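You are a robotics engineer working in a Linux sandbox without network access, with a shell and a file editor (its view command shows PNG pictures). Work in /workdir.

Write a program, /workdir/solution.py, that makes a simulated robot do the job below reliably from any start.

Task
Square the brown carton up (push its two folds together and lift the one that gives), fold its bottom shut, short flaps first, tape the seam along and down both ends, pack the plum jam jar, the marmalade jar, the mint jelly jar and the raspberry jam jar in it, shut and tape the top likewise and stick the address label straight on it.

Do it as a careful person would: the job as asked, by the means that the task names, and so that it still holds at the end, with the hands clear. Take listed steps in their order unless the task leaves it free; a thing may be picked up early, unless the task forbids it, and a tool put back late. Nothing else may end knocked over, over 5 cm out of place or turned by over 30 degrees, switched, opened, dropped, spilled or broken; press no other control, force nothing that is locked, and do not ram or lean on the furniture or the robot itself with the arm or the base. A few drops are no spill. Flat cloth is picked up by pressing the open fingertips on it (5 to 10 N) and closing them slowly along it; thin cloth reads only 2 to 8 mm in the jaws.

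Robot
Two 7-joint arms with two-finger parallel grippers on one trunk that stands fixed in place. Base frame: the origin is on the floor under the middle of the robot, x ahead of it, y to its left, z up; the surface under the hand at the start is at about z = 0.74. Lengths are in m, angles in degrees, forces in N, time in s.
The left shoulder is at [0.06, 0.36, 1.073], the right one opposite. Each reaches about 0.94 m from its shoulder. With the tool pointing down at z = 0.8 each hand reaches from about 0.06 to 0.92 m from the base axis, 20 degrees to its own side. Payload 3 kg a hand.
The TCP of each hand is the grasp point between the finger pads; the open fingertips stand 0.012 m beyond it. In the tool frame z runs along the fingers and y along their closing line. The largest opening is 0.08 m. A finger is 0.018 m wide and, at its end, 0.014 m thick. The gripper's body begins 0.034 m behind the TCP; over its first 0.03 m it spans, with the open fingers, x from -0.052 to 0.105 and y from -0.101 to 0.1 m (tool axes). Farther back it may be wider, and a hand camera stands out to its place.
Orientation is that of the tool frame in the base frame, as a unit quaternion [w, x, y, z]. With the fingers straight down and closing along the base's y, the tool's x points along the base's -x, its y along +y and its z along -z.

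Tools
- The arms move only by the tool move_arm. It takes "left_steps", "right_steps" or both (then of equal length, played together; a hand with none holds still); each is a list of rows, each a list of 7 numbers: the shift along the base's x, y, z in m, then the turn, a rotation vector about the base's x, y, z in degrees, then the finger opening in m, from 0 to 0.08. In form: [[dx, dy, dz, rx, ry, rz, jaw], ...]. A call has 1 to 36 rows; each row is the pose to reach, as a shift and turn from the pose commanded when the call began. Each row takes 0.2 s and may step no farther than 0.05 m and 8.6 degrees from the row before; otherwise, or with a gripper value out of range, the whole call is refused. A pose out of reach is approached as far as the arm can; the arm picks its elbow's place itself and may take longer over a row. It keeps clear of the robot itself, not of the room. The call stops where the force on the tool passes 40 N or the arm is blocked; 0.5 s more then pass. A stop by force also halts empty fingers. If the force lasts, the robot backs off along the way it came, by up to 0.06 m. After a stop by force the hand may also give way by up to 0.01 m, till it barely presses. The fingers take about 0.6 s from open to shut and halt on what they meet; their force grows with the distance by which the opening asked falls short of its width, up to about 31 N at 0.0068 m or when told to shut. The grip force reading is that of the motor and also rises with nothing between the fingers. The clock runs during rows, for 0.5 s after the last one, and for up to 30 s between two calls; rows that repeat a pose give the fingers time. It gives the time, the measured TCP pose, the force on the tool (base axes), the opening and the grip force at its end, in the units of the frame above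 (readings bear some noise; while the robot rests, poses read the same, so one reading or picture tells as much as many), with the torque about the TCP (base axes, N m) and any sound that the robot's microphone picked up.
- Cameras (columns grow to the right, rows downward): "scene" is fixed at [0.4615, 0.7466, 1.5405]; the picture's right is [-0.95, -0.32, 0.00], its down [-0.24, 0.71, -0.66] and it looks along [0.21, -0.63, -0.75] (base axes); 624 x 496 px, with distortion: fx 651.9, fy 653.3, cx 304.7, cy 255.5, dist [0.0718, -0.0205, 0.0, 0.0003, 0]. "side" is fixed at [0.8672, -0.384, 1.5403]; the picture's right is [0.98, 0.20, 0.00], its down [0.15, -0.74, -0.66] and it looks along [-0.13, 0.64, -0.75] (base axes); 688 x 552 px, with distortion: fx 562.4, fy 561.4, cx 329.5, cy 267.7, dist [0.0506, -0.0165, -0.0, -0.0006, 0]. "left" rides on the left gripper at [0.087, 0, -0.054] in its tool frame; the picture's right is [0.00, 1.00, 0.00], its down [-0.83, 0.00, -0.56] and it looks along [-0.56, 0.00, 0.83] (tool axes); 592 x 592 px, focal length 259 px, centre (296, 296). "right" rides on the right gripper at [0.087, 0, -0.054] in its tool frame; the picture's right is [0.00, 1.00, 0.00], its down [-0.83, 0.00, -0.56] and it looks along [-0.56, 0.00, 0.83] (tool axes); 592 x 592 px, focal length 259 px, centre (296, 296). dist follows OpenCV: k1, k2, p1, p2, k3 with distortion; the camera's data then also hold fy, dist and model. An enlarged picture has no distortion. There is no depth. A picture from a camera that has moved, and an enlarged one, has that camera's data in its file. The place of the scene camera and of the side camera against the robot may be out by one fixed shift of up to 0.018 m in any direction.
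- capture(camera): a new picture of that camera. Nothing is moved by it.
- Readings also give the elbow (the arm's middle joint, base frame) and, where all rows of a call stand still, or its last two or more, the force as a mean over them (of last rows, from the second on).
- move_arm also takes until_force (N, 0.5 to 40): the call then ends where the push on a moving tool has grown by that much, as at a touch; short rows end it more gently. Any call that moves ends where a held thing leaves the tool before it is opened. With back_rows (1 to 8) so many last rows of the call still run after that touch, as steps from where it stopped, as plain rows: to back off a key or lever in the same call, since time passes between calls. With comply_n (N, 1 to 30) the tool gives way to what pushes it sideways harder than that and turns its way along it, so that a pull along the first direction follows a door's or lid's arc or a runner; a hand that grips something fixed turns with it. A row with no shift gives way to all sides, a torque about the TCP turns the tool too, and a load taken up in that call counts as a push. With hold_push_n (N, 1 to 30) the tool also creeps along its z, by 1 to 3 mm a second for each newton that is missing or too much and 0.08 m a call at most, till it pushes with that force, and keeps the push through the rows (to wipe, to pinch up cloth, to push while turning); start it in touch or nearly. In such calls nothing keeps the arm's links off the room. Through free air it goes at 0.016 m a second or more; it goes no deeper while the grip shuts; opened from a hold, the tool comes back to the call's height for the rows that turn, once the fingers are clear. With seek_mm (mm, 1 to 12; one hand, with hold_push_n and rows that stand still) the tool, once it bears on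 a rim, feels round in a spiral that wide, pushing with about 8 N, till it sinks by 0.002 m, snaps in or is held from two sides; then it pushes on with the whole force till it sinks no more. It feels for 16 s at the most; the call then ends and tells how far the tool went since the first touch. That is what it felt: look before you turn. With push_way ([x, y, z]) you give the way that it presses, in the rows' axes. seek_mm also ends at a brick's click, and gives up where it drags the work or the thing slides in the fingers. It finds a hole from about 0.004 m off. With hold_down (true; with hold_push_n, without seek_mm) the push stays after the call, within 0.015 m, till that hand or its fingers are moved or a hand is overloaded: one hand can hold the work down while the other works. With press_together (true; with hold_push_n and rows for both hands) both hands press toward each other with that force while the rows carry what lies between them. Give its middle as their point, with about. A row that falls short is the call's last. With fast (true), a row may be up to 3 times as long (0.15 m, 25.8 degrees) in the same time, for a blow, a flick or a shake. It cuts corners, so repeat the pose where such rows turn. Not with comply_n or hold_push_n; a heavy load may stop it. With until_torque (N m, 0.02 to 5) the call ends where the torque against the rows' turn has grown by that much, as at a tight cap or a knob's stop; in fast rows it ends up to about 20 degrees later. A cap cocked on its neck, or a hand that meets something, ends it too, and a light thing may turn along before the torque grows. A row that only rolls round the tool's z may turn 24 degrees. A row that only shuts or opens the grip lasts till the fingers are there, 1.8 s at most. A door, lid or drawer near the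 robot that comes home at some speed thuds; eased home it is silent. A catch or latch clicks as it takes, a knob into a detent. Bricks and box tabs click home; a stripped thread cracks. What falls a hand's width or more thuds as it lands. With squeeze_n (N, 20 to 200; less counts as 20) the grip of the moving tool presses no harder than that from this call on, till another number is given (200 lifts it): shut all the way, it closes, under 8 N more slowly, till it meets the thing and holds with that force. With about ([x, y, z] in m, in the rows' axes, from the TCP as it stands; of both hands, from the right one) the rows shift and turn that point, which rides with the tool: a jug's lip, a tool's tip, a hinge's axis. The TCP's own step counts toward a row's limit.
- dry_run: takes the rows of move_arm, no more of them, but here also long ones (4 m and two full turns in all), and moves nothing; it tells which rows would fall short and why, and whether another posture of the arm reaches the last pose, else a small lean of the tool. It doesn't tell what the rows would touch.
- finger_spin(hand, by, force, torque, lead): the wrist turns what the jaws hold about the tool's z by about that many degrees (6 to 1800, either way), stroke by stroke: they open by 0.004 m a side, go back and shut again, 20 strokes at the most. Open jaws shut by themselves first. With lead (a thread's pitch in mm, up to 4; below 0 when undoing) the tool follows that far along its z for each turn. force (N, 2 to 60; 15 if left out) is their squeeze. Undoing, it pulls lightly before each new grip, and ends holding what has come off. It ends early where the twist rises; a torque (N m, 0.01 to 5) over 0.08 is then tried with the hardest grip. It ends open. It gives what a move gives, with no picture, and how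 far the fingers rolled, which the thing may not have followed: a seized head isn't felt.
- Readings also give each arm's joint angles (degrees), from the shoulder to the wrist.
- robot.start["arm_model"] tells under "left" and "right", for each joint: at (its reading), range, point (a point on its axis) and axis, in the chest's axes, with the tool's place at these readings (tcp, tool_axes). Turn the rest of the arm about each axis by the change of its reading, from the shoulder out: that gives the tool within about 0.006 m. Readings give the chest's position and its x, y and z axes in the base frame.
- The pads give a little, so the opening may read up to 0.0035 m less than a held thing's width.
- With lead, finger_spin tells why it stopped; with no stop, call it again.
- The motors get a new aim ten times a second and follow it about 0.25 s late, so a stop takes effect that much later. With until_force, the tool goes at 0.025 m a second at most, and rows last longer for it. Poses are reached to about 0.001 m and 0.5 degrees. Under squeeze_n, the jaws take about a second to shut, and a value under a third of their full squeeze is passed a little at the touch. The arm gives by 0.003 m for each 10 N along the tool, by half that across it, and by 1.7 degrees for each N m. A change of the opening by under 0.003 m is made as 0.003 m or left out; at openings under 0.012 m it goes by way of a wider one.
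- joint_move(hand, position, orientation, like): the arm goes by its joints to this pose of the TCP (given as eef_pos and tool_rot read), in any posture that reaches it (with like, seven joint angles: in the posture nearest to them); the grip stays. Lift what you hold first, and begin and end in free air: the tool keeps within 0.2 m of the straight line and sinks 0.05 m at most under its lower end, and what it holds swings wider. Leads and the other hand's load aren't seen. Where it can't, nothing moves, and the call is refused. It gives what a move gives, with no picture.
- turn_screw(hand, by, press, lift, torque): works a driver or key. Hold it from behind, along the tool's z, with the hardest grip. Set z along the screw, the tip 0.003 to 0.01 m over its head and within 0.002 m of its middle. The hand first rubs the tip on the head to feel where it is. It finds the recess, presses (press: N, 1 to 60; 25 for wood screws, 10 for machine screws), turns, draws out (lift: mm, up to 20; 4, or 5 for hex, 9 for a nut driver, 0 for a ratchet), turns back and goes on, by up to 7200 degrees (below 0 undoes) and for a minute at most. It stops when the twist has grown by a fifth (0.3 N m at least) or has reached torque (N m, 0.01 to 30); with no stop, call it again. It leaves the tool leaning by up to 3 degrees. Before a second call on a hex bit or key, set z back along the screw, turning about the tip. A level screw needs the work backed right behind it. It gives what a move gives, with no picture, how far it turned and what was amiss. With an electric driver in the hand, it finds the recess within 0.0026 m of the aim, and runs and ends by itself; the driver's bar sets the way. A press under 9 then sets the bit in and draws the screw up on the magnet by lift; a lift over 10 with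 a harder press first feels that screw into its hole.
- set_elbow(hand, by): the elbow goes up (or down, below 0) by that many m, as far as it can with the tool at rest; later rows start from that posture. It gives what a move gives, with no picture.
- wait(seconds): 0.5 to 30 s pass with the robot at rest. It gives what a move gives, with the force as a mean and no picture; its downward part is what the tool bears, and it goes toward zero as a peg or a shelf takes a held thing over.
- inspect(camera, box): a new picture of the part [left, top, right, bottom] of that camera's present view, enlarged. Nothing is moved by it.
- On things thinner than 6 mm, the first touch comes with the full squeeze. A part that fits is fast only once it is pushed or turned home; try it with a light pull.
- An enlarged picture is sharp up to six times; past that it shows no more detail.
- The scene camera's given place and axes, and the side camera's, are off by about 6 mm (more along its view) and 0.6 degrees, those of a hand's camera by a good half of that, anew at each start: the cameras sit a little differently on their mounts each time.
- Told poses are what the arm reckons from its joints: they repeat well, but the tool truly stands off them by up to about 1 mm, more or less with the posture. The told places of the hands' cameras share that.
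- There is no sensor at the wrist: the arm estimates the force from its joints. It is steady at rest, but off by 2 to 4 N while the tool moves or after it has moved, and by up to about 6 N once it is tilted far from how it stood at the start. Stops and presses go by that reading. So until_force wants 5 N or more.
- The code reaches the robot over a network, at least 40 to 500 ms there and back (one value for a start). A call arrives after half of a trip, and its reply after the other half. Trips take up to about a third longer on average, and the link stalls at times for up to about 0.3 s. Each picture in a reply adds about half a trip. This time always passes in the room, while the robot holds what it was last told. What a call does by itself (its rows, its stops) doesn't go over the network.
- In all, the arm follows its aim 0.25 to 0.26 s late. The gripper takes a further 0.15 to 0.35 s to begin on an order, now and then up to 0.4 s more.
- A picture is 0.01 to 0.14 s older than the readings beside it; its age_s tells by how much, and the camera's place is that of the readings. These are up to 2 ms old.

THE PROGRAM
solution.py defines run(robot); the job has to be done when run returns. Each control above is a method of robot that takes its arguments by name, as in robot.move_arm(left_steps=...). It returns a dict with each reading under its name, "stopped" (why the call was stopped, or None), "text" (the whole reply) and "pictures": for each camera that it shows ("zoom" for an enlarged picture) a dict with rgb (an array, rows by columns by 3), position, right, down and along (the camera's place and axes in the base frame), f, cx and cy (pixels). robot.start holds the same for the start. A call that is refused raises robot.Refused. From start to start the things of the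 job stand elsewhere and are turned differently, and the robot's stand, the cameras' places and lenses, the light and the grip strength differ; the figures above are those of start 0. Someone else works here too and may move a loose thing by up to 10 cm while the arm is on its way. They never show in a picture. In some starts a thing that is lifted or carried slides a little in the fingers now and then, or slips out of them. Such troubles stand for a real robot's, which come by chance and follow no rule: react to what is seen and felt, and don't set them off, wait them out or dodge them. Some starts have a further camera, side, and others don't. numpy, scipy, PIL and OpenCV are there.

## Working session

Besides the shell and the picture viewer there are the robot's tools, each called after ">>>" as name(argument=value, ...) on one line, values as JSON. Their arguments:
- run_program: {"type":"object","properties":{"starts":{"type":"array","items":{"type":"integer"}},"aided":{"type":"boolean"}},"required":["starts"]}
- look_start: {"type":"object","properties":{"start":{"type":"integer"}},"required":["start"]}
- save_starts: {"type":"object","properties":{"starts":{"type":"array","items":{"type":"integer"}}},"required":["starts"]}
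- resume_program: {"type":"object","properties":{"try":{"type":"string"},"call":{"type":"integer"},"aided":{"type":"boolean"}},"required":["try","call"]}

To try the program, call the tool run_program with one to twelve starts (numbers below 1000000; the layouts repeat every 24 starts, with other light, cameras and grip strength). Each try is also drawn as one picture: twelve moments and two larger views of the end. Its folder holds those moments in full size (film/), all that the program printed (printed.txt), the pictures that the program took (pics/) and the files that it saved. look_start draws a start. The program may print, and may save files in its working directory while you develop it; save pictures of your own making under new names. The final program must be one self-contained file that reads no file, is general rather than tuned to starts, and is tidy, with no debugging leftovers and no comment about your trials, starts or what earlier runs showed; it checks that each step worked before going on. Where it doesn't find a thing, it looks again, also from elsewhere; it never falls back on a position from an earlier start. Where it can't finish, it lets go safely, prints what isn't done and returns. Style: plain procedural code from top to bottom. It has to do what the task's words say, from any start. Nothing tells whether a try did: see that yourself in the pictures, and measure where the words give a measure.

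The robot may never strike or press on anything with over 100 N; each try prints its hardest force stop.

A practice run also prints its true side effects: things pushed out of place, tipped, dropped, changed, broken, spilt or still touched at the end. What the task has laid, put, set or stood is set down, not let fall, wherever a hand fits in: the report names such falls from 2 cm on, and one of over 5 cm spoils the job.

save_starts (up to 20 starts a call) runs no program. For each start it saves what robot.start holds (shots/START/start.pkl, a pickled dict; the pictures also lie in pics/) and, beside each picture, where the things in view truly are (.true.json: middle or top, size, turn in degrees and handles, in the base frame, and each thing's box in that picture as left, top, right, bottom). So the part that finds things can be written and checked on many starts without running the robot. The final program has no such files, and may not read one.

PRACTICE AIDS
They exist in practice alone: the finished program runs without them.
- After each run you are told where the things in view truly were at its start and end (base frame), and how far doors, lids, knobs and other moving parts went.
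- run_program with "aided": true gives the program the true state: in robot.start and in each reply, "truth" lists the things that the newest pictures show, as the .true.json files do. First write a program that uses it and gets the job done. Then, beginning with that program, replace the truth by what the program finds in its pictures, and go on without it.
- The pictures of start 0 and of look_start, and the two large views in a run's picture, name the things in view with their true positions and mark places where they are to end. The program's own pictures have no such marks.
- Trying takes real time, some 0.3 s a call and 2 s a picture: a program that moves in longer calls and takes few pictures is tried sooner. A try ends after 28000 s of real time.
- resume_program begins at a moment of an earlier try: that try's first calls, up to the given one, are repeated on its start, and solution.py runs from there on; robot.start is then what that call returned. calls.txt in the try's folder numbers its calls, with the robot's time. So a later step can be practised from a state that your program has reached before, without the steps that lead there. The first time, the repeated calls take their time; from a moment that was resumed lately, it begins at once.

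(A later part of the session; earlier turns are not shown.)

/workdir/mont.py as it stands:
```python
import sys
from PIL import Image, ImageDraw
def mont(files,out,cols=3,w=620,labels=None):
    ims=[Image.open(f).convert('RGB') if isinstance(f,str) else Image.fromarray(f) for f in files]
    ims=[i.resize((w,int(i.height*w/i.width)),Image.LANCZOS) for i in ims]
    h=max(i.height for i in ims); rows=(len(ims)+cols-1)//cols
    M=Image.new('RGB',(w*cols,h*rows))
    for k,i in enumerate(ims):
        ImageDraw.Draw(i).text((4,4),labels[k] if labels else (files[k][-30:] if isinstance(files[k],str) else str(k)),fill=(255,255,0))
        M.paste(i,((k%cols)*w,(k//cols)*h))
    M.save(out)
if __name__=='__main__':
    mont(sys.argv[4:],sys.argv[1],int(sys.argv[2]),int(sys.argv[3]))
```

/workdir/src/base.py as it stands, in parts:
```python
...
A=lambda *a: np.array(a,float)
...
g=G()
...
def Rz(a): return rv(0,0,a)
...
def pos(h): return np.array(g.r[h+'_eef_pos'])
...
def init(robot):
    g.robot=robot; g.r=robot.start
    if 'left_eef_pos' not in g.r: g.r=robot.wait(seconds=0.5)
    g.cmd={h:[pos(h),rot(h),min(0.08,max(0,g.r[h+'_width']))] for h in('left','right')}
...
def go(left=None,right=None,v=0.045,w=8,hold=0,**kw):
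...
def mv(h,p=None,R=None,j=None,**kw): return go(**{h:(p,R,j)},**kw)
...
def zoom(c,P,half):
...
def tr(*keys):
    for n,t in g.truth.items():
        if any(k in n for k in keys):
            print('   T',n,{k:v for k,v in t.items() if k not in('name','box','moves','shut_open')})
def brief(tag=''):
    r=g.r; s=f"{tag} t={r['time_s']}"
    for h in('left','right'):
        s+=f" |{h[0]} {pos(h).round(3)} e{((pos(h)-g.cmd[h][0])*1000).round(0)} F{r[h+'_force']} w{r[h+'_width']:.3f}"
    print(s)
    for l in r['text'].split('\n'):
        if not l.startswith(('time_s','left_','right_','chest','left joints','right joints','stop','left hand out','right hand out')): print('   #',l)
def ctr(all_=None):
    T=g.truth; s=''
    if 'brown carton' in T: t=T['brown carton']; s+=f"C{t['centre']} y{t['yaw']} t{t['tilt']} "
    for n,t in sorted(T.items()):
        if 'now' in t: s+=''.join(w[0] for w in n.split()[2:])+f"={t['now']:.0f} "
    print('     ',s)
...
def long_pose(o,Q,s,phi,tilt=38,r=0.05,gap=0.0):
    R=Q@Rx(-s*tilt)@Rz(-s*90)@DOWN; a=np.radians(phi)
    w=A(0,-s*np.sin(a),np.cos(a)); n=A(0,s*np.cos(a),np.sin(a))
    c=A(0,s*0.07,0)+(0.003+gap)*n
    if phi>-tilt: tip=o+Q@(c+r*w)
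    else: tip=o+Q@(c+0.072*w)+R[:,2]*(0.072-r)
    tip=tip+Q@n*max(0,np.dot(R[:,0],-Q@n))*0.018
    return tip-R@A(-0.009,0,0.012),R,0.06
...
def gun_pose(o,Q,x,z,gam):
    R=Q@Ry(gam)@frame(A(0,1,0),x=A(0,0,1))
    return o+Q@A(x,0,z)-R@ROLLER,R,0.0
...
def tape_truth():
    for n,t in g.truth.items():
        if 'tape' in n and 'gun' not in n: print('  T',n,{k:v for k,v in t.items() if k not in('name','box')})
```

```bash
cd /workdir && cat src/base.py && cat src/e1.py && ls runs | tail -5
```

```text
import numpy as np, json, cv2
from PIL import Image
from scipy.spatial.transform import Rotation as Rot
np.set_printoptions(precision=4,suppress=True,linewidth=160)
A=lambda *a: np.array(a,float)
class G: pass
g=G()
DOWN=np.diag([-1.,1.,-1.])
def rv(x,y,z): return Rot.from_rotvec([x,y,z],degrees=True).as_matrix()
def Rx(a): return rv(a,0,0)
def Ry(a): return rv(0,a,0)
def Rz(a): return rv(0,0,a)
def unit(v): v=np.asarray(v,float); return v/np.linalg.norm(v)
def frame(z,x=None,y=None):
    z=unit(z)
    if x is not None:
        x=unit(np.asarray(x,float)-z*np.dot(x,z)); y=np.cross(z,x)
    else:
        y=unit(np.asarray(y,float)-z*np.dot(y,z)); x=np.cross(y,z)
    return np.c_[x,y,z]
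def q2R(q): return Rot.from_quat([q[1],q[2],q[3],q[0]]).as_matrix()
def R2q(R):
    q=Rot.from_matrix(R).as_quat(); return [float(q[3]),float(q[0]),float(q[1]),float(q[2])]
def pos(h): return np.array(g.r[h+'_eef_pos'])
def rot(h): return q2R(g.r[h+'_tool_rot'])
def force(h): return np.array(g.r[h+'_force'])
def init(robot):
    g.robot=robot; g.r=robot.start
    if 'left_eef_pos' not in g.r: g.r=robot.wait(seconds=0.5)
    g.cmd={h:[pos(h),rot(h),min(0.08,max(0,g.r[h+'_width']))] for h in('left','right')}
def take(r):
    if 'left_eef_pos' in r: g.r=r
    return r
def sync(h): g.cmd[h][0]=pos(h); g.cmd[h][1]=rot(h)
def line(a,b,n):
    w=Rot.from_matrix(b[1]@a[1].T).as_rotvec()
    return [(a[0]+(b[0]-a[0])*k/n,Rot.from_rotvec(w*k/n).as_matrix()@a[1],b[2]) for k in range(1,n+1)]
def nrows(a,b,v,w):
    return max(1,int(np.ceil(max(np.linalg.norm(b[0]-a[0])/v,np.degrees(Rot.from_matrix(b[1]@a[1].T).magnitude())/w)-1e-9)))
def play(paths,**kw):
    n=len(next(iter(paths.values())))
    for i in range(0,n,36):
        args={}
        for h,p in paths.items():
            c=g.cmd[h]
            args[h+'_steps']=[[*map(float,P-c[0]),*map(float,Rot.from_matrix(R@c[1].T).as_rotvec(degrees=True)),float(np.clip(j,0,0.08))] for P,R,j in p[i:i+36]]
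        r=take(g.robot.move_arm(**args,**kw))
        for h,p in paths.items(): g.cmd[h]=list(p[min(i+36,n)-1])
        if 'out of reach' in r['text']:
            print('  REACH',[l for l in r['text'].split('\n') if 'out of reach' in l])
            for h in paths:
                if h+' hand out of reach' in r['text']: sync(h)
        if r['stopped']:
            print('  STOP',r['stopped'][:110])
            for h in g.cmd: sync(h)
            return r
    return r
def fill(h,t,prev=None):
    c=prev or g.cmd[h]
    t=tuple(t)+(None,)*(3-len(t))
    return [c[k] if t[k] is None else (np.asarray(t[k],float) if k<2 else t[k]) for k in range(3)]
def go(left=None,right=None,v=0.045,w=8,hold=0,**kw):
    T={h:(t if isinstance(t,list) else [t]) for h,t in(('left',left),('right',right)) if t is not None}
    paths={h:[] for h in T}; cur={h:g.cmd[h] for h in T}
    for k in range(max(len(t) for t in T.values())):
        nx={h:fill(h,T[h][min(k,len(T[h])-1)],cur[h]) for h in T}
        n=max(nrows(cur[h],nx[h],v,w) for h in T)
        for h in T: paths[h]+=line(cur[h],nx[h],n)
        cur=nx
    for h in T: paths[h]+=[paths[h][-1]]*hold
    return play(paths,**kw)
def mv(h,p=None,R=None,j=None,**kw): return go(**{h:(p,R,j)},**kw)
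def jm(h,p,R,like=None):
    kw={} if like is None else {'like':[float(x) for x in like]}
    r=take(g.robot.joint_move(hand=h,position=[float(x) for x in p],orientation=R2q(R),**kw)); sync(h); return r
def st(tag=''):
    r=g.r
    for h in('left','right'):
        print(tag,h[0],f"t={r['time_s']}",pos(h),'err',((pos(h)-g.cmd[h][0])*1000).round(1),round(np.degrees(Rot.from_matrix(rot(h)@g.cmd[h][1].T).magnitude()),1),'F',r[h+'_force'],'T',r[h+'_torque'],'w',r[h+'_width'],r[h+'_finger_force'],'q',r[h+'_joint angles'])
    for l in r['text'].split('\n'):
        if not l.startswith(('time_s','left_','right_','chest','left joints','right joints')): print('   #',l)
def cap(c):
    r=g.robot.capture(camera=c); g.truth={t['name']:t for t in r.get('truth') or []}; return r['pictures'][c]
def project(pic,P):
    d=np.asarray(P,float)-pic['position']
    x,y,z=d@pic['right'],d@pic['down'],d@pic['along']
    x,y=x/z,y/z
    if 'dist' in pic:
        k1,k2,p1,p2,k3=pic['dist']; r2=x*x+y*y; s=1+k1*r2+k2*r2*r2+k3*r2**3
        x,y=x*s+2*p1*x*y+p2*(r2+2*x*x),y*s+p1*(r2+2*y*y)+2*p2*x*y
    return np.stack([pic['f']*x+pic['cx'],pic.get('fy',pic['f'])*y+pic['cy']],-1)
def zoom(c,P,half):
    pic=g.pics[c] if c in('scene','side') and c in getattr(g,'pics',{}) else cap(c)
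    if c in('scene','side'):
        g.pics=getattr(g,'pics',{}); g.pics[c]=pic
    u=project(pic,P); h=half*pic['f']/np.dot(np.asarray(P)-pic['position'],pic['along'])
    H,W=pic['rgb'].shape[:2]
    b=[int(max(0,u[0]-h)),int(max(0,u[1]-h*H/W)),int(min(W,u[0]+h)),int(min(H,u[1]+h*H/W))]
    try: r=g.robot.inspect(camera=c,box=b)
    except Exception as e: print('zoom',e); return None
    g.truth={t['name']:t for t in r.get('truth') or []}
    return r['pictures']['zoom']
def view_pose(target,cam,up=(0,0,1)):
    al=unit(np.asarray(target)-np.asarray(cam)); rt=unit(np.cross(al,up)); dn=np.cross(al,rt)
    R=np.c_[rt,dn,al]@np.array([[0,1,0],[-0.827,0,-0.562],[-0.562,0,0.827]])
    R=Rot.from_matrix(R).as_matrix()
    return np.asarray(cam)-R@A(0.087,0,-0.054),R
def tr(*keys):
    for n,t in g.truth.items():
        if any(k in n for k in keys):
            print('   T',n,{k:v for k,v in t.items() if k not in('name','box','moves','shut_open')})
def brief(tag=''):
    r=g.r; s=f"{tag} t={r['time_s']}"
    for h in('left','right'):
        s+=f" |{h[0]} {pos(h).round(3)} e{((pos(h)-g.cmd[h][0])*1000).round(0)} F{r[h+'_force']} w{r[h+'_width']:.3f}"
    print(s)
    for l in r['text'].split('\n'):
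        if not l.startswith(('time_s','left_','right_','chest','left joints','right joints','stop','left hand out','right hand out')): print('   #',l)
def ctr(all_=None):
    T=g.truth; s=''
    if 'brown carton' in T: t=T['brown carton']; s+=f"C{t['centre']} y{t['yaw']} t{t['tilt']} "
    for n,t in sorted(T.items()):
        if 'now' in t: s+=''.join(w[0] for w in n.split()[2:])+f"={t['now']:.0f} "
    print('     ',s)
def see(P=(0.7,0.05,0.82),half=0.26,cam='side'):
    zoom(cam,A(*P),half); ctr()
def T_(n): return g.truth.get('brown carton '+n)
def look(*cams):
    T={}
    for c in cams or ('side',): cap(c); T.update(g.truth)
    g.truth=T
def standing():
    """centre, yaw of the standing carton from the truth of the front wall"""
    t=g.truth['brown carton']; i=g.truth.get('brown carton inside')
    y=np.radians(t['yaw']); f=A(*t['centre'])
    n=A(-np.sin(y),np.cos(y),0)
    if i is not None and np.dot(A(*i['top'])-f,n)<0: n=-n
    c=f+0.0715*n; yaw=(t['yaw']+90)%180-90
    return c,yaw
def boxframe(end='bottom'):
    """origin at the middle of the long hinges' plane, x along the seam (away from robot)"""
    look('side','scene'); c,yaw=standing()
    return A(c[0],c[1],c[2]+0.048),Rz(yaw)
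def short_flap(o,Q,s,top=112):
    R=Q@Rz(-90)@DOWN
    def tip(phi,dz=-0.0025):
        a=np.radians(phi)
        if phi<=90: u,z=0.072*np.sin(a)-0.0015*np.cos(a),0.072*np.cos(a)+0.003*np.sin(a)
        else: u,z=0.058*np.sin(a)+0.014,0.058*np.cos(a)+0.003
        return o+Q@A(s*(0.1-u),-0.015,z-0.004+dz+0.012),R,0.0
    go(left=tip(0,0.04)); go(left=tip(0),v=0.01,hold=1)
    go(left=[tip(f) for f in np.linspace(0,top,23)[1:]],hold=1); g.robot.wait(seconds=6); brief()
    go(left=[tip(f) for f in np.linspace(top,60,8)[1:]]+[tip(60,0.08)])
def long_pose(o,Q,s,phi,tilt=38,r=0.05,gap=0.0):
    R=Q@Rx(-s*tilt)@Rz(-s*90)@DOWN; a=np.radians(phi)
    w=A(0,-s*np.sin(a),np.cos(a)); n=A(0,s*np.cos(a),np.sin(a))
    c=A(0,s*0.07,0)+(0.003+gap)*n
    if phi>-tilt: tip=o+Q@(c+r*w)
    else: tip=o+Q@(c+0.072*w)+R[:,2]*(0.072-r)
    tip=tip+Q@n*max(0,np.dot(R[:,0],-Q@n))*0.018
    return tip-R@A(-0.009,0,0.012),R,0.06
def splay_pose(o,Q,s,phi,r=0.055,tilt=20,up=0):
    R=Q@Rx(-s*tilt)@Rz(-s*90)@DOWN; a=np.radians(phi)
    tip=o+Q@A(0,s*(0.0685+r*np.sin(a)),r*np.cos(a)+up)
    return tip-R@A(0.009,0,0.012),R,0.06
def splay(o,Q,top=90,t=6):
    def both(L,**k): return dict(left=[splay_pose(o,Q,1,a,**k) for a in L],right=[splay_pose(o,Q,-1,a,**k) for a in L])
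    go(**both([-17],up=0.08)); go(**both([-17]))
    go(**both(np.linspace(-17,top,17)[1:])); g.robot.wait(seconds=t)
    go(**both(np.linspace(top,30,8)[1:])); go(left=(pos('left')+A(0,0.02,0.1),),right=(pos('right')+A(0,-0.02,0.1),))
PARK={'left':A(0.5,0.35,1.1),'right':A(0.55,-0.3,1.1)}
def close_flaps():
    go(right=(PARK['right'],))
    for s in(1,-1):
        o,Q=boxframe(); ctr(); short_flap(o,Q,s)
    o,Q=boxframe(); ctr()
    R=Q@Rx(-10)@Rz(-90)@DOWN
    mv('left',o+Q@A(0,0.03,0.08),R,j=0.08,hold=2); mv('left',o+Q@A(0,0.03,0.007),v=0.015,hold=2)
    p=long_pose(o,Q,-1,-55,gap=0.012); go(right=[(p[0]+A(0,-0.03,0.06),p[1],p[2]),p])
    go(right=[long_pose(o,Q,-1,f) for f in range(-50,61,5)],hold=1); brief()
    mv('left',pos('left')+A(0,0.03,0.1)); go(right=[long_pose(o,Q,-1,f) for f in range(65,91,5)]+[long_pose(o,Q,-1,90,gap=-0.006)],hold=1); brief()
    p=long_pose(o,Q,1,-55,gap=0.012); go(left=[(p[0]+A(0,0.03,0.09),p[1],p[2]),p])
    go(left=[long_pose(o,Q,1,f) for f in range(-50,91,5)]+[long_pose(o,Q,1,90,gap=-0.004)],hold=1); g.robot.wait(seconds=8); brief(); look(); ctr()
    go(left=[long_pose(o,Q,1,f) for f in range(85,39,-5)]+[(o+A(-0.05,0.25,0.2),)],right=[long_pose(o,Q,-1,f) for f in range(85,39,-5)]+[(o+A(-0.05,-0.25,0.2),)])
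ROLLER=A(-0.1865,-0.034,0)
def low(R,n=(0,0,1)):
    """offset from the TCP to the fingertip edge that leads against a surface with outward normal n"""
    return R@A(-0.009*np.sign(np.round(np.dot(R[:,0],n),3)),0,0.012)
def gun_pose(o,Q,x,z,gam):
    R=Q@Ry(gam)@frame(A(0,1,0),x=A(0,0,1))
    return o+Q@A(x,0,z)-R@ROLLER,R,0.0
def pick_gun(c,yaw):
    Gq=Rz(yaw); p=A(c[0],c[1],0.769)+Gq@A(-0.045,-0.0165,0)
    go(right=[(p+A(0,0,0.15),Gq@DOWN,0.06),(p,)]); mv('right',j=0,hold=3); mv('right',p+A(0,0,0.25)); return p,Gq@DOWN
def tape_truth():
    for n,t in g.truth.items():
        if 'tape' in n and 'gun' not in n: print('  T',n,{k:v for k,v in t.items() if k not in('name','box')})
def run(robot):
    init(robot)
    p=pos('right'); 
    mv('right',j=0,hold=3); brief(); print(g.r['right_finger_force'])
    for k in range(1,7):
        mv('right',p+A(0,0,0.004*k*k),v=0.02); brief(k); print(g.r['right_finger_force'],g.r['right_torque']); zoom('side',A(0.74,-0.28,0.8),0.2); tr('gun')
021_start17
022_start17
023_start17
024_start17
025_start17
```

>>> resume_program(try="runs/025_start17", call=99, aided=true)

```text
start 17: the program ran to its end; ended at 205 s after 14 calls; force stops 0; side effects: jp carton back bottom is still touched; jp carton front bottom is still touched; jp gun is still touched; picture: runs/026_start17/film.png
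truly, at the start (base frame, m): brown carton middle [0.74, 0.12, 0.742], turned -90.0 degrees; plum jam jar middle [0.615, 0.32, 0.773], turned -100.0 degrees; brown carton inside top [0.698, 0.12, 0.813], turned -90.0 degrees; marmalade jar middle [0.615, 0.405, 0.773], turned -88.0 degrees; mint jelly jar middle [0.7, 0.32, 0.773], turned -76.0 degrees; raspberry jam jar middle [0.7, 0.405, 0.773], turned -64.0 degrees; address label middle [0.808, 0.37, 0.815], turned -90.0 degrees; brown carton back bottom flap middle [0.656, -0.02, 0.751], turned to 0.0 degrees (shut 90.0, open 0.0); brown carton right bottom flap middle [0.66, -0.05, 0.744], turned to -0.0 degrees (shut 90.0, open 0.0); brown carton back wall middle [0.74, -0.02, 0.751], turned to 178.0 degrees (shut 90.0, open 0.0); brown carton front bottom flap middle [0.656, 0.12, 0.742], turned to 0.0 degrees (shut 90.0, open 0.0); brown carton back top flap middle [0.824, -0.02, 0.751], turned to 0.0 degrees (shut 90.0, open 0.0); brown carton left bottom flap middle [0.66, 0.15, 0.748], turned to 0.0 degrees (shut 90.0, open 0.0); brown carton left wall middle [0.74, 0.15, 0.748], turned to 2.0 degrees (shut 90.0, open 0.0); brown carton front top flap middle [0.824, 0.12, 0.742], turned to 0.0 degrees (shut 90.0, open 0.0); brown carton left top flap middle [0.82, 0.15, 0.748], turned to 0.0 degrees (shut 90.0, open 0.0)
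truly, at the end (base frame, m): brown carton middle [0.664, 0.123, 0.859], turned 172.0 degrees; plum jam jar middle [0.615, 0.323, 0.773], turned -99.0 degrees; brown carton inside top [0.654, 0.052, 0.901], turned 172.0 degrees; marmalade jar middle [0.615, 0.405, 0.773], turned -88.0 degrees; mint jelly jar middle [0.7, 0.32, 0.773], turned -76.0 degrees; raspberry jam jar middle [0.7, 0.405, 0.773], turned -64.0 degrees; address label middle [0.808, 0.37, 0.815], turned -90.0 degrees; brown carton right bottom flap middle [0.585, 0.06, 0.903], turned to 90.0 degrees (shut 90.0, open 0.0); brown carton back bottom flap middle [0.643, 0.017, 0.907], turned to 90.3 degrees (shut 90.0, open 0.0); brown carton front bottom flap middle [0.659, 0.088, 0.907], turned to 90.3 degrees (shut 90.0, open 0.0); red tape gun middle [0.743, -0.285, 0.913], turned 10.0 degrees; brown carton right wall middle [0.55, 0.066, 0.859], turned to 87.5 degrees (shut 90.0, open 0.0); brown carton back wall middle [0.638, -0.018, 0.859], turned to 92.5 degrees (shut 90.0, open 0.0); brown carton left bottom flap middle [0.717, 0.045, 0.903], turned to 90.0 degrees (shut 90.0, open 0.0); brown carton right top flap middle [0.55, 0.067, 0.779], turned to -0.0 degrees (shut 90.0, open 0.0); brown carton left wall middle [0.752, 0.039, 0.859], turned to 87.5 degrees (shut 90.0, open 0.0)
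truly, parts that move: brown carton back bottom flap turns from 90 (shut) to 0 (open) degrees: 0 at the start, -89 to 90.3 on the way, 90.3 at the end; brown carton right bottom flap turns from 90 (shut) to 0 (open) degrees: -0 at the start, -0.7 to 110.4 on the way, 90 at the end; brown carton back wall turns from 90 (shut) to 0 (open) degrees: 178 at the start, 46.2 to 178 on the way, 92.5 at the end; brown carton front bottom flap turns from 90 (shut) to 0 (open) degrees: 0 at the start, -89.9 to 90.3 on the way, 90.3 at the end; brown carton back top flap turns from 90 (shut) to 0 (open) degrees: 0 at the start, -1.5 to 2.6 on the way, 1.1 at the end; brown carton left bottom flap turns from 90 (shut) to 0 (open) degrees: 0 at the start, 0 to 115 on the way, 90 at the end; brown carton left wall turns from 90 (shut) to 0 (open) degrees: 2 at the start, 2 to 133.8 on the way, 87.5 at the end; brown carton front top flap turns from 90 (shut) to 0 (open) degrees: 0 at the start, -1.1 to 3.9 on the way, 0.2 at the end
 t=198.6 |l [0.601 0.06  0.923] e[0. 0. 0.] F[-1.0, -0.1, 12.5] w0.029 |r [ 0.703 -0.31   0.769] e[-1.  0. -1.] F[-1.4, -1.3, -0.7] w0.022
41.5
1 t=199.4 |l [0.601 0.06  0.923] e[0. 0. 0.] F[-2.5, 0.3, 13.7] w0.029 |r [ 0.703 -0.309  0.772] e[-1.  1. -2.] F[0.3, 1.0, -2.6] w0.022
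41.7 [-0.31, 0.43, 0.23]
   T red tape gun {'centre': [0.743, -0.285, 0.772], 'size': [0.307, 0.125, 0.058], 'yaw': 10.0, 'tilt': 0, 'foot_top_z': [0.741, 0.802], 'handles': [[0.654, -0.318, 0.772]]}
2 t=200.5 |l [0.601 0.06  0.923] e[0. 0. 0.] F[-2.0, 0.3, 13.2] w0.029 |r [ 0.703 -0.31   0.785] e[-1.  0. -1.] F[-0.1, -0.4, -5.3] w0.022
41.5 [0.02, 0.49, 0.03]
   T red tape gun {'centre': [0.743, -0.285, 0.785], 'size': [0.307, 0.125, 0.058], 'yaw': 10.0, 'tilt': 0, 'foot_top_z': [0.755, 0.815], 'handles': [[0.654, -0.318, 0.786]]}
3 t=201.5 |l [0.601 0.06  0.923] e[0. 0. 0.] F[-2.6, 0.3, 13.4] w0.029 |r [ 0.702 -0.309  0.805] e[-1.  1. -0.] F[-0.1, 0.5, -5.5] w0.022
42.5 [-0.15, 0.32, -0.06]
   T red tape gun {'centre': [0.743, -0.285, 0.805], 'size': [0.307, 0.125, 0.058], 'yaw': 10.0, 'tilt': 0, 'foot_top_z': [0.776, 0.835], 'handles': [[0.654, -0.318, 0.805]]}
4 t=202.7 |l [0.601 0.06  0.923] e[0. 0. 0.] F[-1.5, -0.1, 12.8] w0.029 |r [ 0.702 -0.31   0.833] e[-1.  0. -1.] F[0.8, 0.9, -3.2] w0.022
41.9 [-0.25, 0.61, -0.06]
   T red tape gun {'centre': [0.743, -0.286, 0.833], 'size': [0.307, 0.125, 0.058], 'yaw': 10.0, 'tilt': 0, 'foot_top_z': [0.804, 0.862], 'handles': [[0.654, -0.319, 0.833]]}
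5 t=204.0 |l [0.601 0.06  0.923] e[ 0. -0.  0.] F[-1.2, -0.3, 12.7] w0.029 |r [ 0.703 -0.309  0.87 ] e[-1.  1.  0.] F[0.6, 1.5, -3.6] w0.022
42.1 [-0.33, 0.38, 0.1]
   T red tape gun {'centre': [0.743, -0.285, 0.87], 'size': [0.307, 0.125, 0.058], 'yaw': 10.0, 'tilt': 0, 'foot_top_z': [0.841, 0.899], 'handles': [[0.654, -0.318, 0.87]]}
6 t=205.3 |l [0.601 0.06  0.923] e[ 0. -0.  0.] F[-1.7, 0.2, 13.3] w0.029 |r [ 0.702 -0.309  0.913] e[-1.  1. -1.] F[0.1, -0.2, -5.2] w0.022
41.8 [-0.06, 0.51, 0.06]
   T red tape gun {'centre': [0.743, -0.285, 0.913], 'size': [0.307, 0.125, 0.058], 'yaw': 10.0, 'tilt': 0, 'foot_top_z': [0.884, 0.942], 'handles': [[0.653, -0.318, 0.913]]}
```

```bash
cd /workdir && tail -16 runs/026_start17/calls.txt | cut -c1-150; ls src; cat last.sh; cat mk.sh; ls runs/025_start17/pics | tail -5
```

```text
98 193.0 s move_arm
99 196.6 s move_arm
100 198.6 s move_arm
101 199.4 s move_arm
102 199.5 s capture
103 199.6 s inspect
104 200.5 s move_arm
105 200.6 s inspect
106 201.5 s move_arm
107 201.7 s inspect
108 202.7 s move_arm
109 202.8 s inspect
110 204.0 s move_arm
111 204.0 s inspect
112 205.3 s move_arm
113 205.4 s inspect
base.py
e1.py
#!/bin/bash
# montage of the newest run's zoom pictures: last.sh [cols] [width] [pattern] [tail n]
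cd /workdir; R=$(ls -d runs/* | sort -V | tail -1); python3 mont.py v/a.png ${1:-4} ${2:-400} $(ls $R/pics/*${3:-zoom}.png | tail -${4:-99}); echo $R
#!/bin/bash
cd /workdir; cat "$@" > solution.py; python3 -m py_compile solution.py && echo built
148_zoom.png
150_zoom.json
150_zoom.png
151_right.json
151_right.png
```

View /workdir/runs/026_start17/film.png

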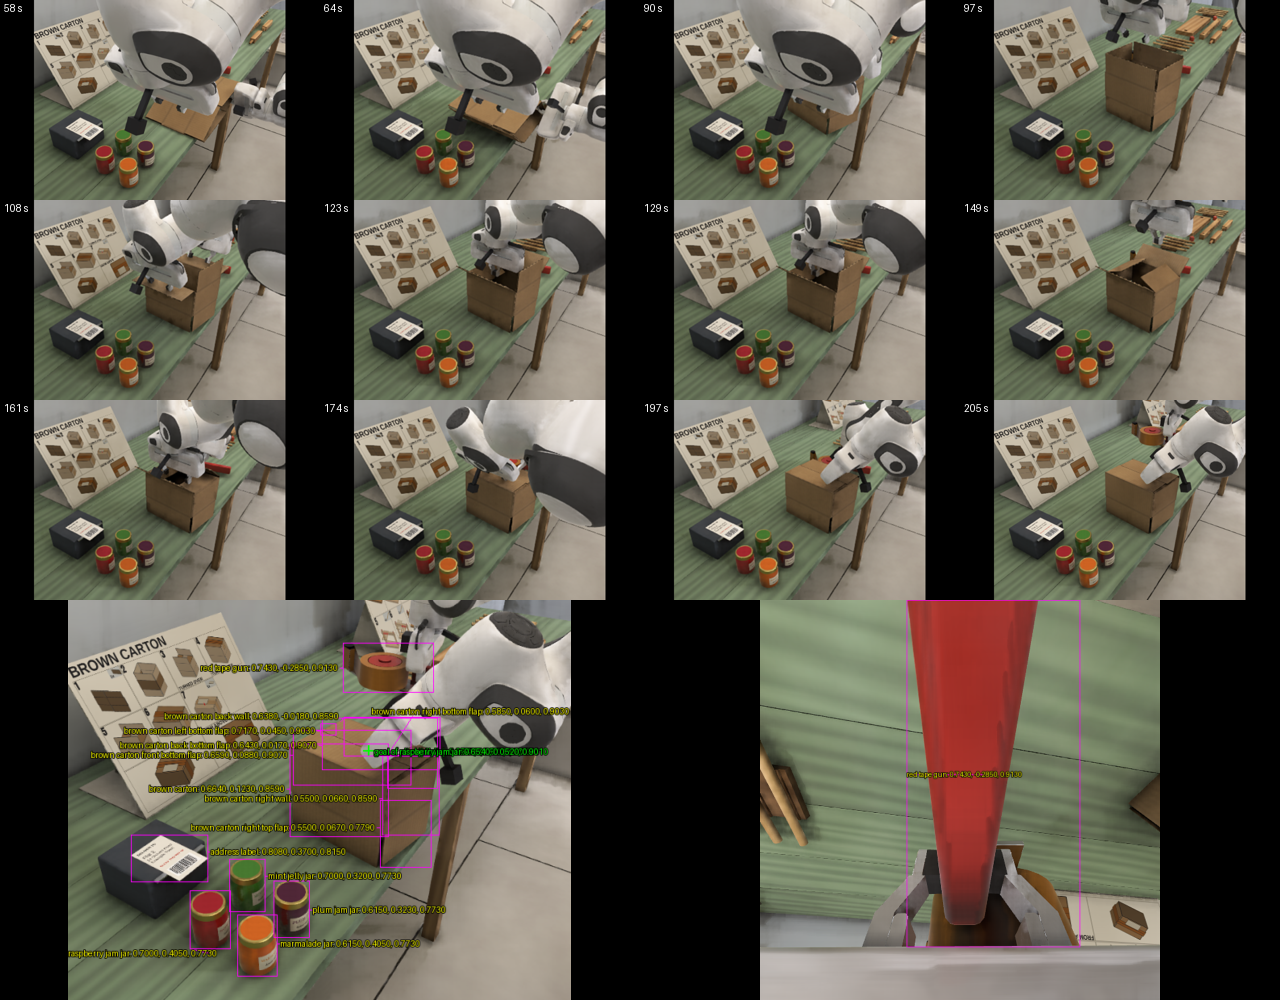

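```bash
cd /workdir && cat > src/e1.py <<'E'
def run(robot):
    init(robot); g.cmd['right'][2]=0
    o,Q=A(0.654,0.052,0.907),Rz(-8)
    P=lambda x,z,gam=0: gun_pose(o,Q,x,z,gam)
    go(right=[(A(0.6,-0.22,1.15),P(0,0)[1]),P(0.135,0.08)]); brief()
    go(right=P(0.135,-0.055),v=0.03); 
    def show(tag):
        brief(tag); print(g.r['right_torque']); zoom('side',o+A(0.05,0,0),0.16); tape_truth(); zoom('scene',o+A(0.05,0,0),0.16); tape_truth()
    go(right=P(0.111,-0.055),v=0.01,hold=3); show('wall')
    go(right=P(0.111,-0.01),v=0.01); show('up')
    go(right=[P(0.1+0.011*np.cos(a),0.011*np.sin(a)) for a in np.radians([0,30,60,90])]+[P(0.07,0.011)],v=0.01); show('corner')
    go(right=P(0.0,0.011),v=0.01); show('mid')
    tr('gun','brown carton inside')
E
./mk.sh src/base.py src/e1.py
```

```text
built
```

>>> resume_program(try="runs/026_start17", call=113, aided=true)

```text
start 17: the program ran to its end; ended at 222 s after 16 calls; force stops 0; side effects: jp carton back bottom is still touched; jp carton front bottom is still touched; jp gun is still touched; picture: runs/027_start17/film.png
truly, at the start (base frame, m): brown carton middle [0.74, 0.12, 0.742], turned -90.0 degrees; plum jam jar middle [0.615, 0.32, 0.773], turned -100.0 degrees; brown carton inside top [0.698, 0.12, 0.813], turned -90.0 degrees; marmalade jar middle [0.615, 0.405, 0.773], turned -88.0 degrees; mint jelly jar middle [0.7, 0.32, 0.773], turned -76.0 degrees; raspberry jam jar middle [0.7, 0.405, 0.773], turned -64.0 degrees; address label middle [0.808, 0.37, 0.815], turned -90.0 degrees; brown carton back bottom flap middle [0.656, -0.02, 0.751], turned to 0.0 degrees (shut 90.0, open 0.0); brown carton right bottom flap middle [0.66, -0.05, 0.744], turned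 to -0.0 degrees (shut 90.0, open 0.0); brown carton back wall middle [0.74, -0.02, 0.751], turned to 178.0 degrees (shut 90.0, open 0.0); brown carton front bottom flap middle [0.656, 0.12, 0.742], turned to 0.0 degrees (shut 90.0, open 0.0); brown carton back top flap middle [0.824, -0.02, 0.751], turned to 0.0 degrees (shut 90.0, open 0.0); brown carton left bottom flap middle [0.66, 0.15, 0.748], turned to 0.0 degrees (shut 90.0, open 0.0); brown carton left wall middle [0.74, 0.15, 0.748], turned to 2.0 degrees (shut 90.0, open 0.0); brown carton front top flap middle [0.824, 0.12, 0.742], turned to 0.0 degrees (shut 90.0, open 0.0); brown carton left top flap middle [0.82, 0.15, 0.748], turned to 0.0 degrees (shut 90.0, open 0.0)
truly, at the end (base frame, m): brown carton middle [0.664, 0.123, 0.859], turned 172.0 degrees; plum jam jar middle [0.615, 0.323, 0.773], turned -99.0 degrees; brown carton inside top [0.654, 0.052, 0.901], turned 172.0 degrees; marmalade jar middle [0.615, 0.405, 0.773], turned -88.0 degrees; mint jelly jar middle [0.7, 0.32, 0.773], turned -76.0 degrees; raspberry jam jar middle [0.7, 0.405, 0.773], turned -64.0 degrees; address label middle [0.808, 0.37, 0.815], turned -90.0 degrees; brown carton right bottom flap middle [0.585, 0.06, 0.903], turned to 90.0 degrees (shut 90.0, open 0.0); brown carton back bottom flap middle [0.643, 0.017, 0.907], turned to 90.3 degrees (shut 90.0, open 0.0); brown carton front bottom flap middle [0.659, 0.088, 0.907], turned to 90.3 degrees (shut 90.0, open 0.0); red tape gun middle [0.705, 0.044, 1.062], turned -172.0 degrees; brown carton right wall middle [0.55, 0.066, 0.859], turned to 87.5 degrees (shut 90.0, open 0.0); brown carton back wall middle [0.638, -0.018, 0.859], turned to 92.5 degrees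 (shut 90.0, open 0.0); brown carton left bottom flap middle [0.717, 0.045, 0.903], turned to 90.0 degrees (shut 90.0, open 0.0); brown carton right top flap middle [0.55, 0.066, 0.779], turned to -0.0 degrees (shut 90.0, open 0.0); brown carton left wall middle [0.752, 0.039, 0.859], turned to 87.5 degrees (shut 90.0, open 0.0)
truly, parts that move: brown carton back bottom flap turns from 90 (shut) to 0 (open) degrees: 0 at the start, 0 to 90.3 on the way, 90.3 at the end; brown carton right bottom flap turns from 90 (shut) to 0 (open) degrees: -0 at the start, -0 to 90 on the way, 90 at the end; brown carton back wall turns from 90 (shut) to 0 (open) degrees: 178 at the start, 92.5 to 178 on the way, 92.5 at the end; brown carton front bottom flap turns from 90 (shut) to 0 (open) degrees: 0 at the start, 0 to 90.3 on the way, 90.3 at the end; brown carton back top flap turns from 90 (shut) to 0 (open) degrees: 0 at the start, 0 to 0 on the way, 0 at the end; brown carton left bottom flap turns from 90 (shut) to 0 (open) degrees: 0 at the start, 0 to 90 on the way, 90 at the end; brown carton left wall turns from 90 (shut) to 0 (open) degrees: 2 at the start, 2 to 87.5 on the way, 87.5 at the end; brown carton front top flap turns from 90 (shut) to 0 (open) degrees: 0 at the start, 0 to 0 on the way, 0 at the end
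 t=211.2 |l [0.601 0.06  0.923] e[0. 0. 0.] F[0.0, -0.3, 13.4] w0.029 |r [0.822 0.029 1.174] e[1. 1. 0.] F[-0.9, 0.1, -4.2] w0.022
wall t=214.5 |l [0.601 0.06  0.923] e[ 0. -0.  0.] F[0.0, -0.1, 13.5] w0.029 |r [0.798 0.032 1.038] e[ 1. -0. -0.] F[0.4, 1.0, -3.9] w0.022
[0.07, 0.09, 0.06]
up t=216.8 |l [0.601 0.06  0.923] e[ 0. -0.  0.] F[-0.2, 0.0, 13.5] w0.029 |r [0.798 0.032 1.084] e[1. 0. 0.] F[0.4, 1.3, -4.4] w0.022
[0.21, -0.09, -0.13]
corner t=219.1 |l [0.601 0.06  0.923] e[ 0. -0.  0.] F[0.4, -0.1, 13.2] w0.029 |r [0.757 0.038 1.106] e[0. 1. 1.] F[-0.6, 1.7, -2.1] w0.022
   # heard: rip
[0.49, 0.21, 0.05]
mid t=221.3 |l [0.601 0.06  0.923] e[ 0. -0.  0.] F[0.4, -0.3, 13.0] w0.029 |r [0.688 0.047 1.106] e[ 0. -0.  1.] F[-1.6, 0.2, -2.6] w0.022
   # heard: rip
[0.37, 0.23, -0.06]
   T brown carton inside {'top': [0.654, 0.052, 0.901], 'size': [0.188, 0.128], 'yaw': 172.0}
   T red tape gun {'centre': [0.705, 0.044, 1.062], 'size': [0.307, 0.125, 0.058], 'yaw': -170.0, 'tilt': 90, 'foot_top_z': [0.908, 1.216], 'handles': [[0.689, 0.047, 1.155]]}
```

```bash
cd /workdir && ./last.sh 4 400 zoom 8
```

```text
runs/027_start17
```

View /workdir/v/a.png

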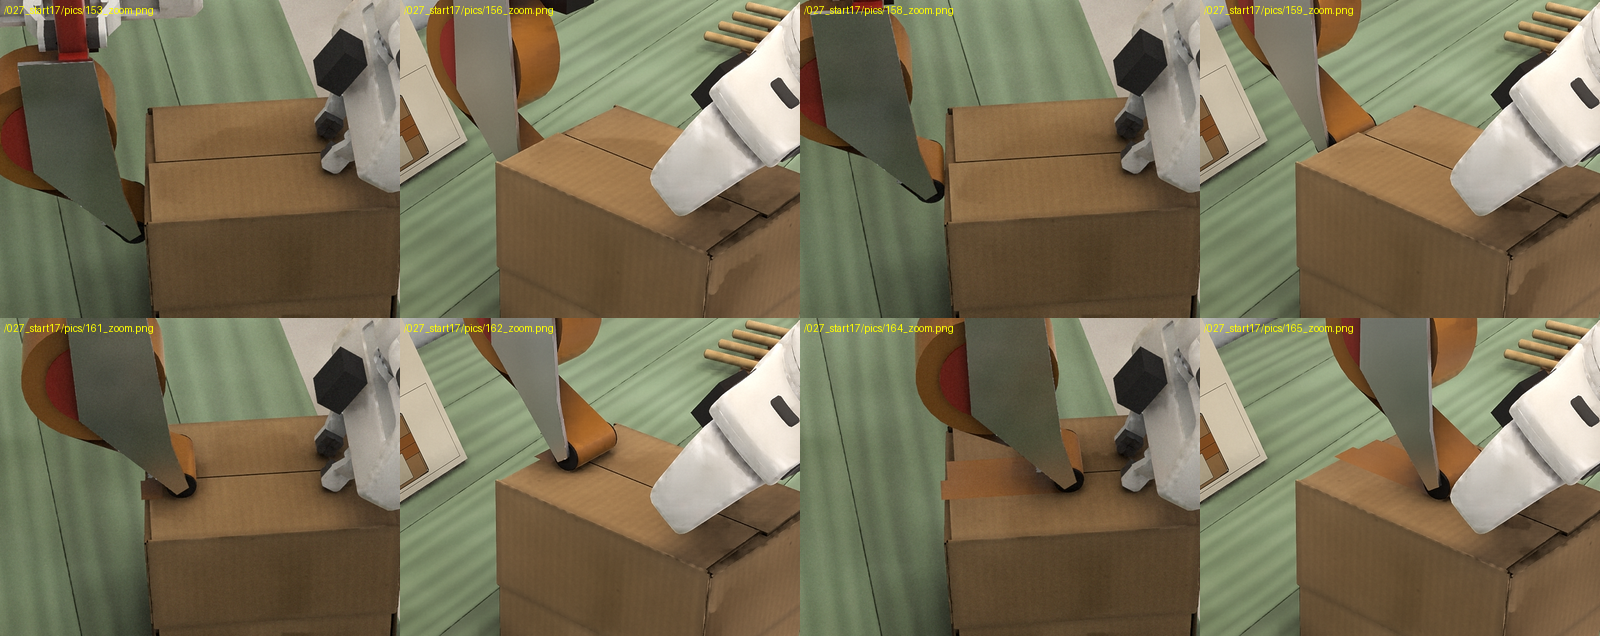

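```bash
cd /workdir && cat > src/e1.py <<'E'
def run(robot):
    init(robot); g.cmd['right'][2]=0
    o,Q=A(0.654,0.052,0.907),Rz(-8); o=o+Q@A(-0.003,0,0)
    P=lambda x,z,gam=0: gun_pose(o,Q,x,z,gam)
    go(right=[(A(0.6,-0.22,1.15),P(0,0)[1]),P(0.135,0.08)]); 
    go(right=P(0.135,-0.06),v=0.03); 
    def show(tag,x=0.05):
        brief(tag); print(g.r['right_torque']); zoom('side',o+A(x,0,0),0.16); tape_truth(); zoom('scene',o+A(x,0,0),0.16); tape_truth()
    go(right=P(0.107,-0.06),v=0.01,hold=3); show('wall')
    go(right=P(0.107,-0.005),v=0.01); brief('up')
    go(right=[P(0.1+0.007*np.cos(a),0.0085*np.sin(a)) for a in np.radians([0,30,60,90])]+[P(0.07,0.0085)],v=0.01); brief('corner')
    go(right=P(0.0,0.0085),v=0.015); brief('mid')
    mv('left',pos('left')+A(-0.02,0,0.06)); show('free',0); ctr()
    p=long_pose(o,Q,1,90,r=0.03,gap=0.04); go(left=[(pos('left')+A(0,0.12,0),),p]); go(left=long_pose(o,Q,1,90,r=0.03,gap=-0.008),v=0.01,hold=1); brief('side')
    go(right=P(-0.1,0.0085,-55),v=0.015,w=6); show('end',-0.05)
    go(right=[P(-0.1-0.007*np.sin(a),0.0085*np.cos(a),-55) for a in np.radians([30,60,90])]+[P(-0.107,-0.06,-55)],v=0.01); show('down',-0.1)
    tr('gun','brown carton inside')
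E
./mk.sh src/base.py src/e1.py
```

```text
built
```

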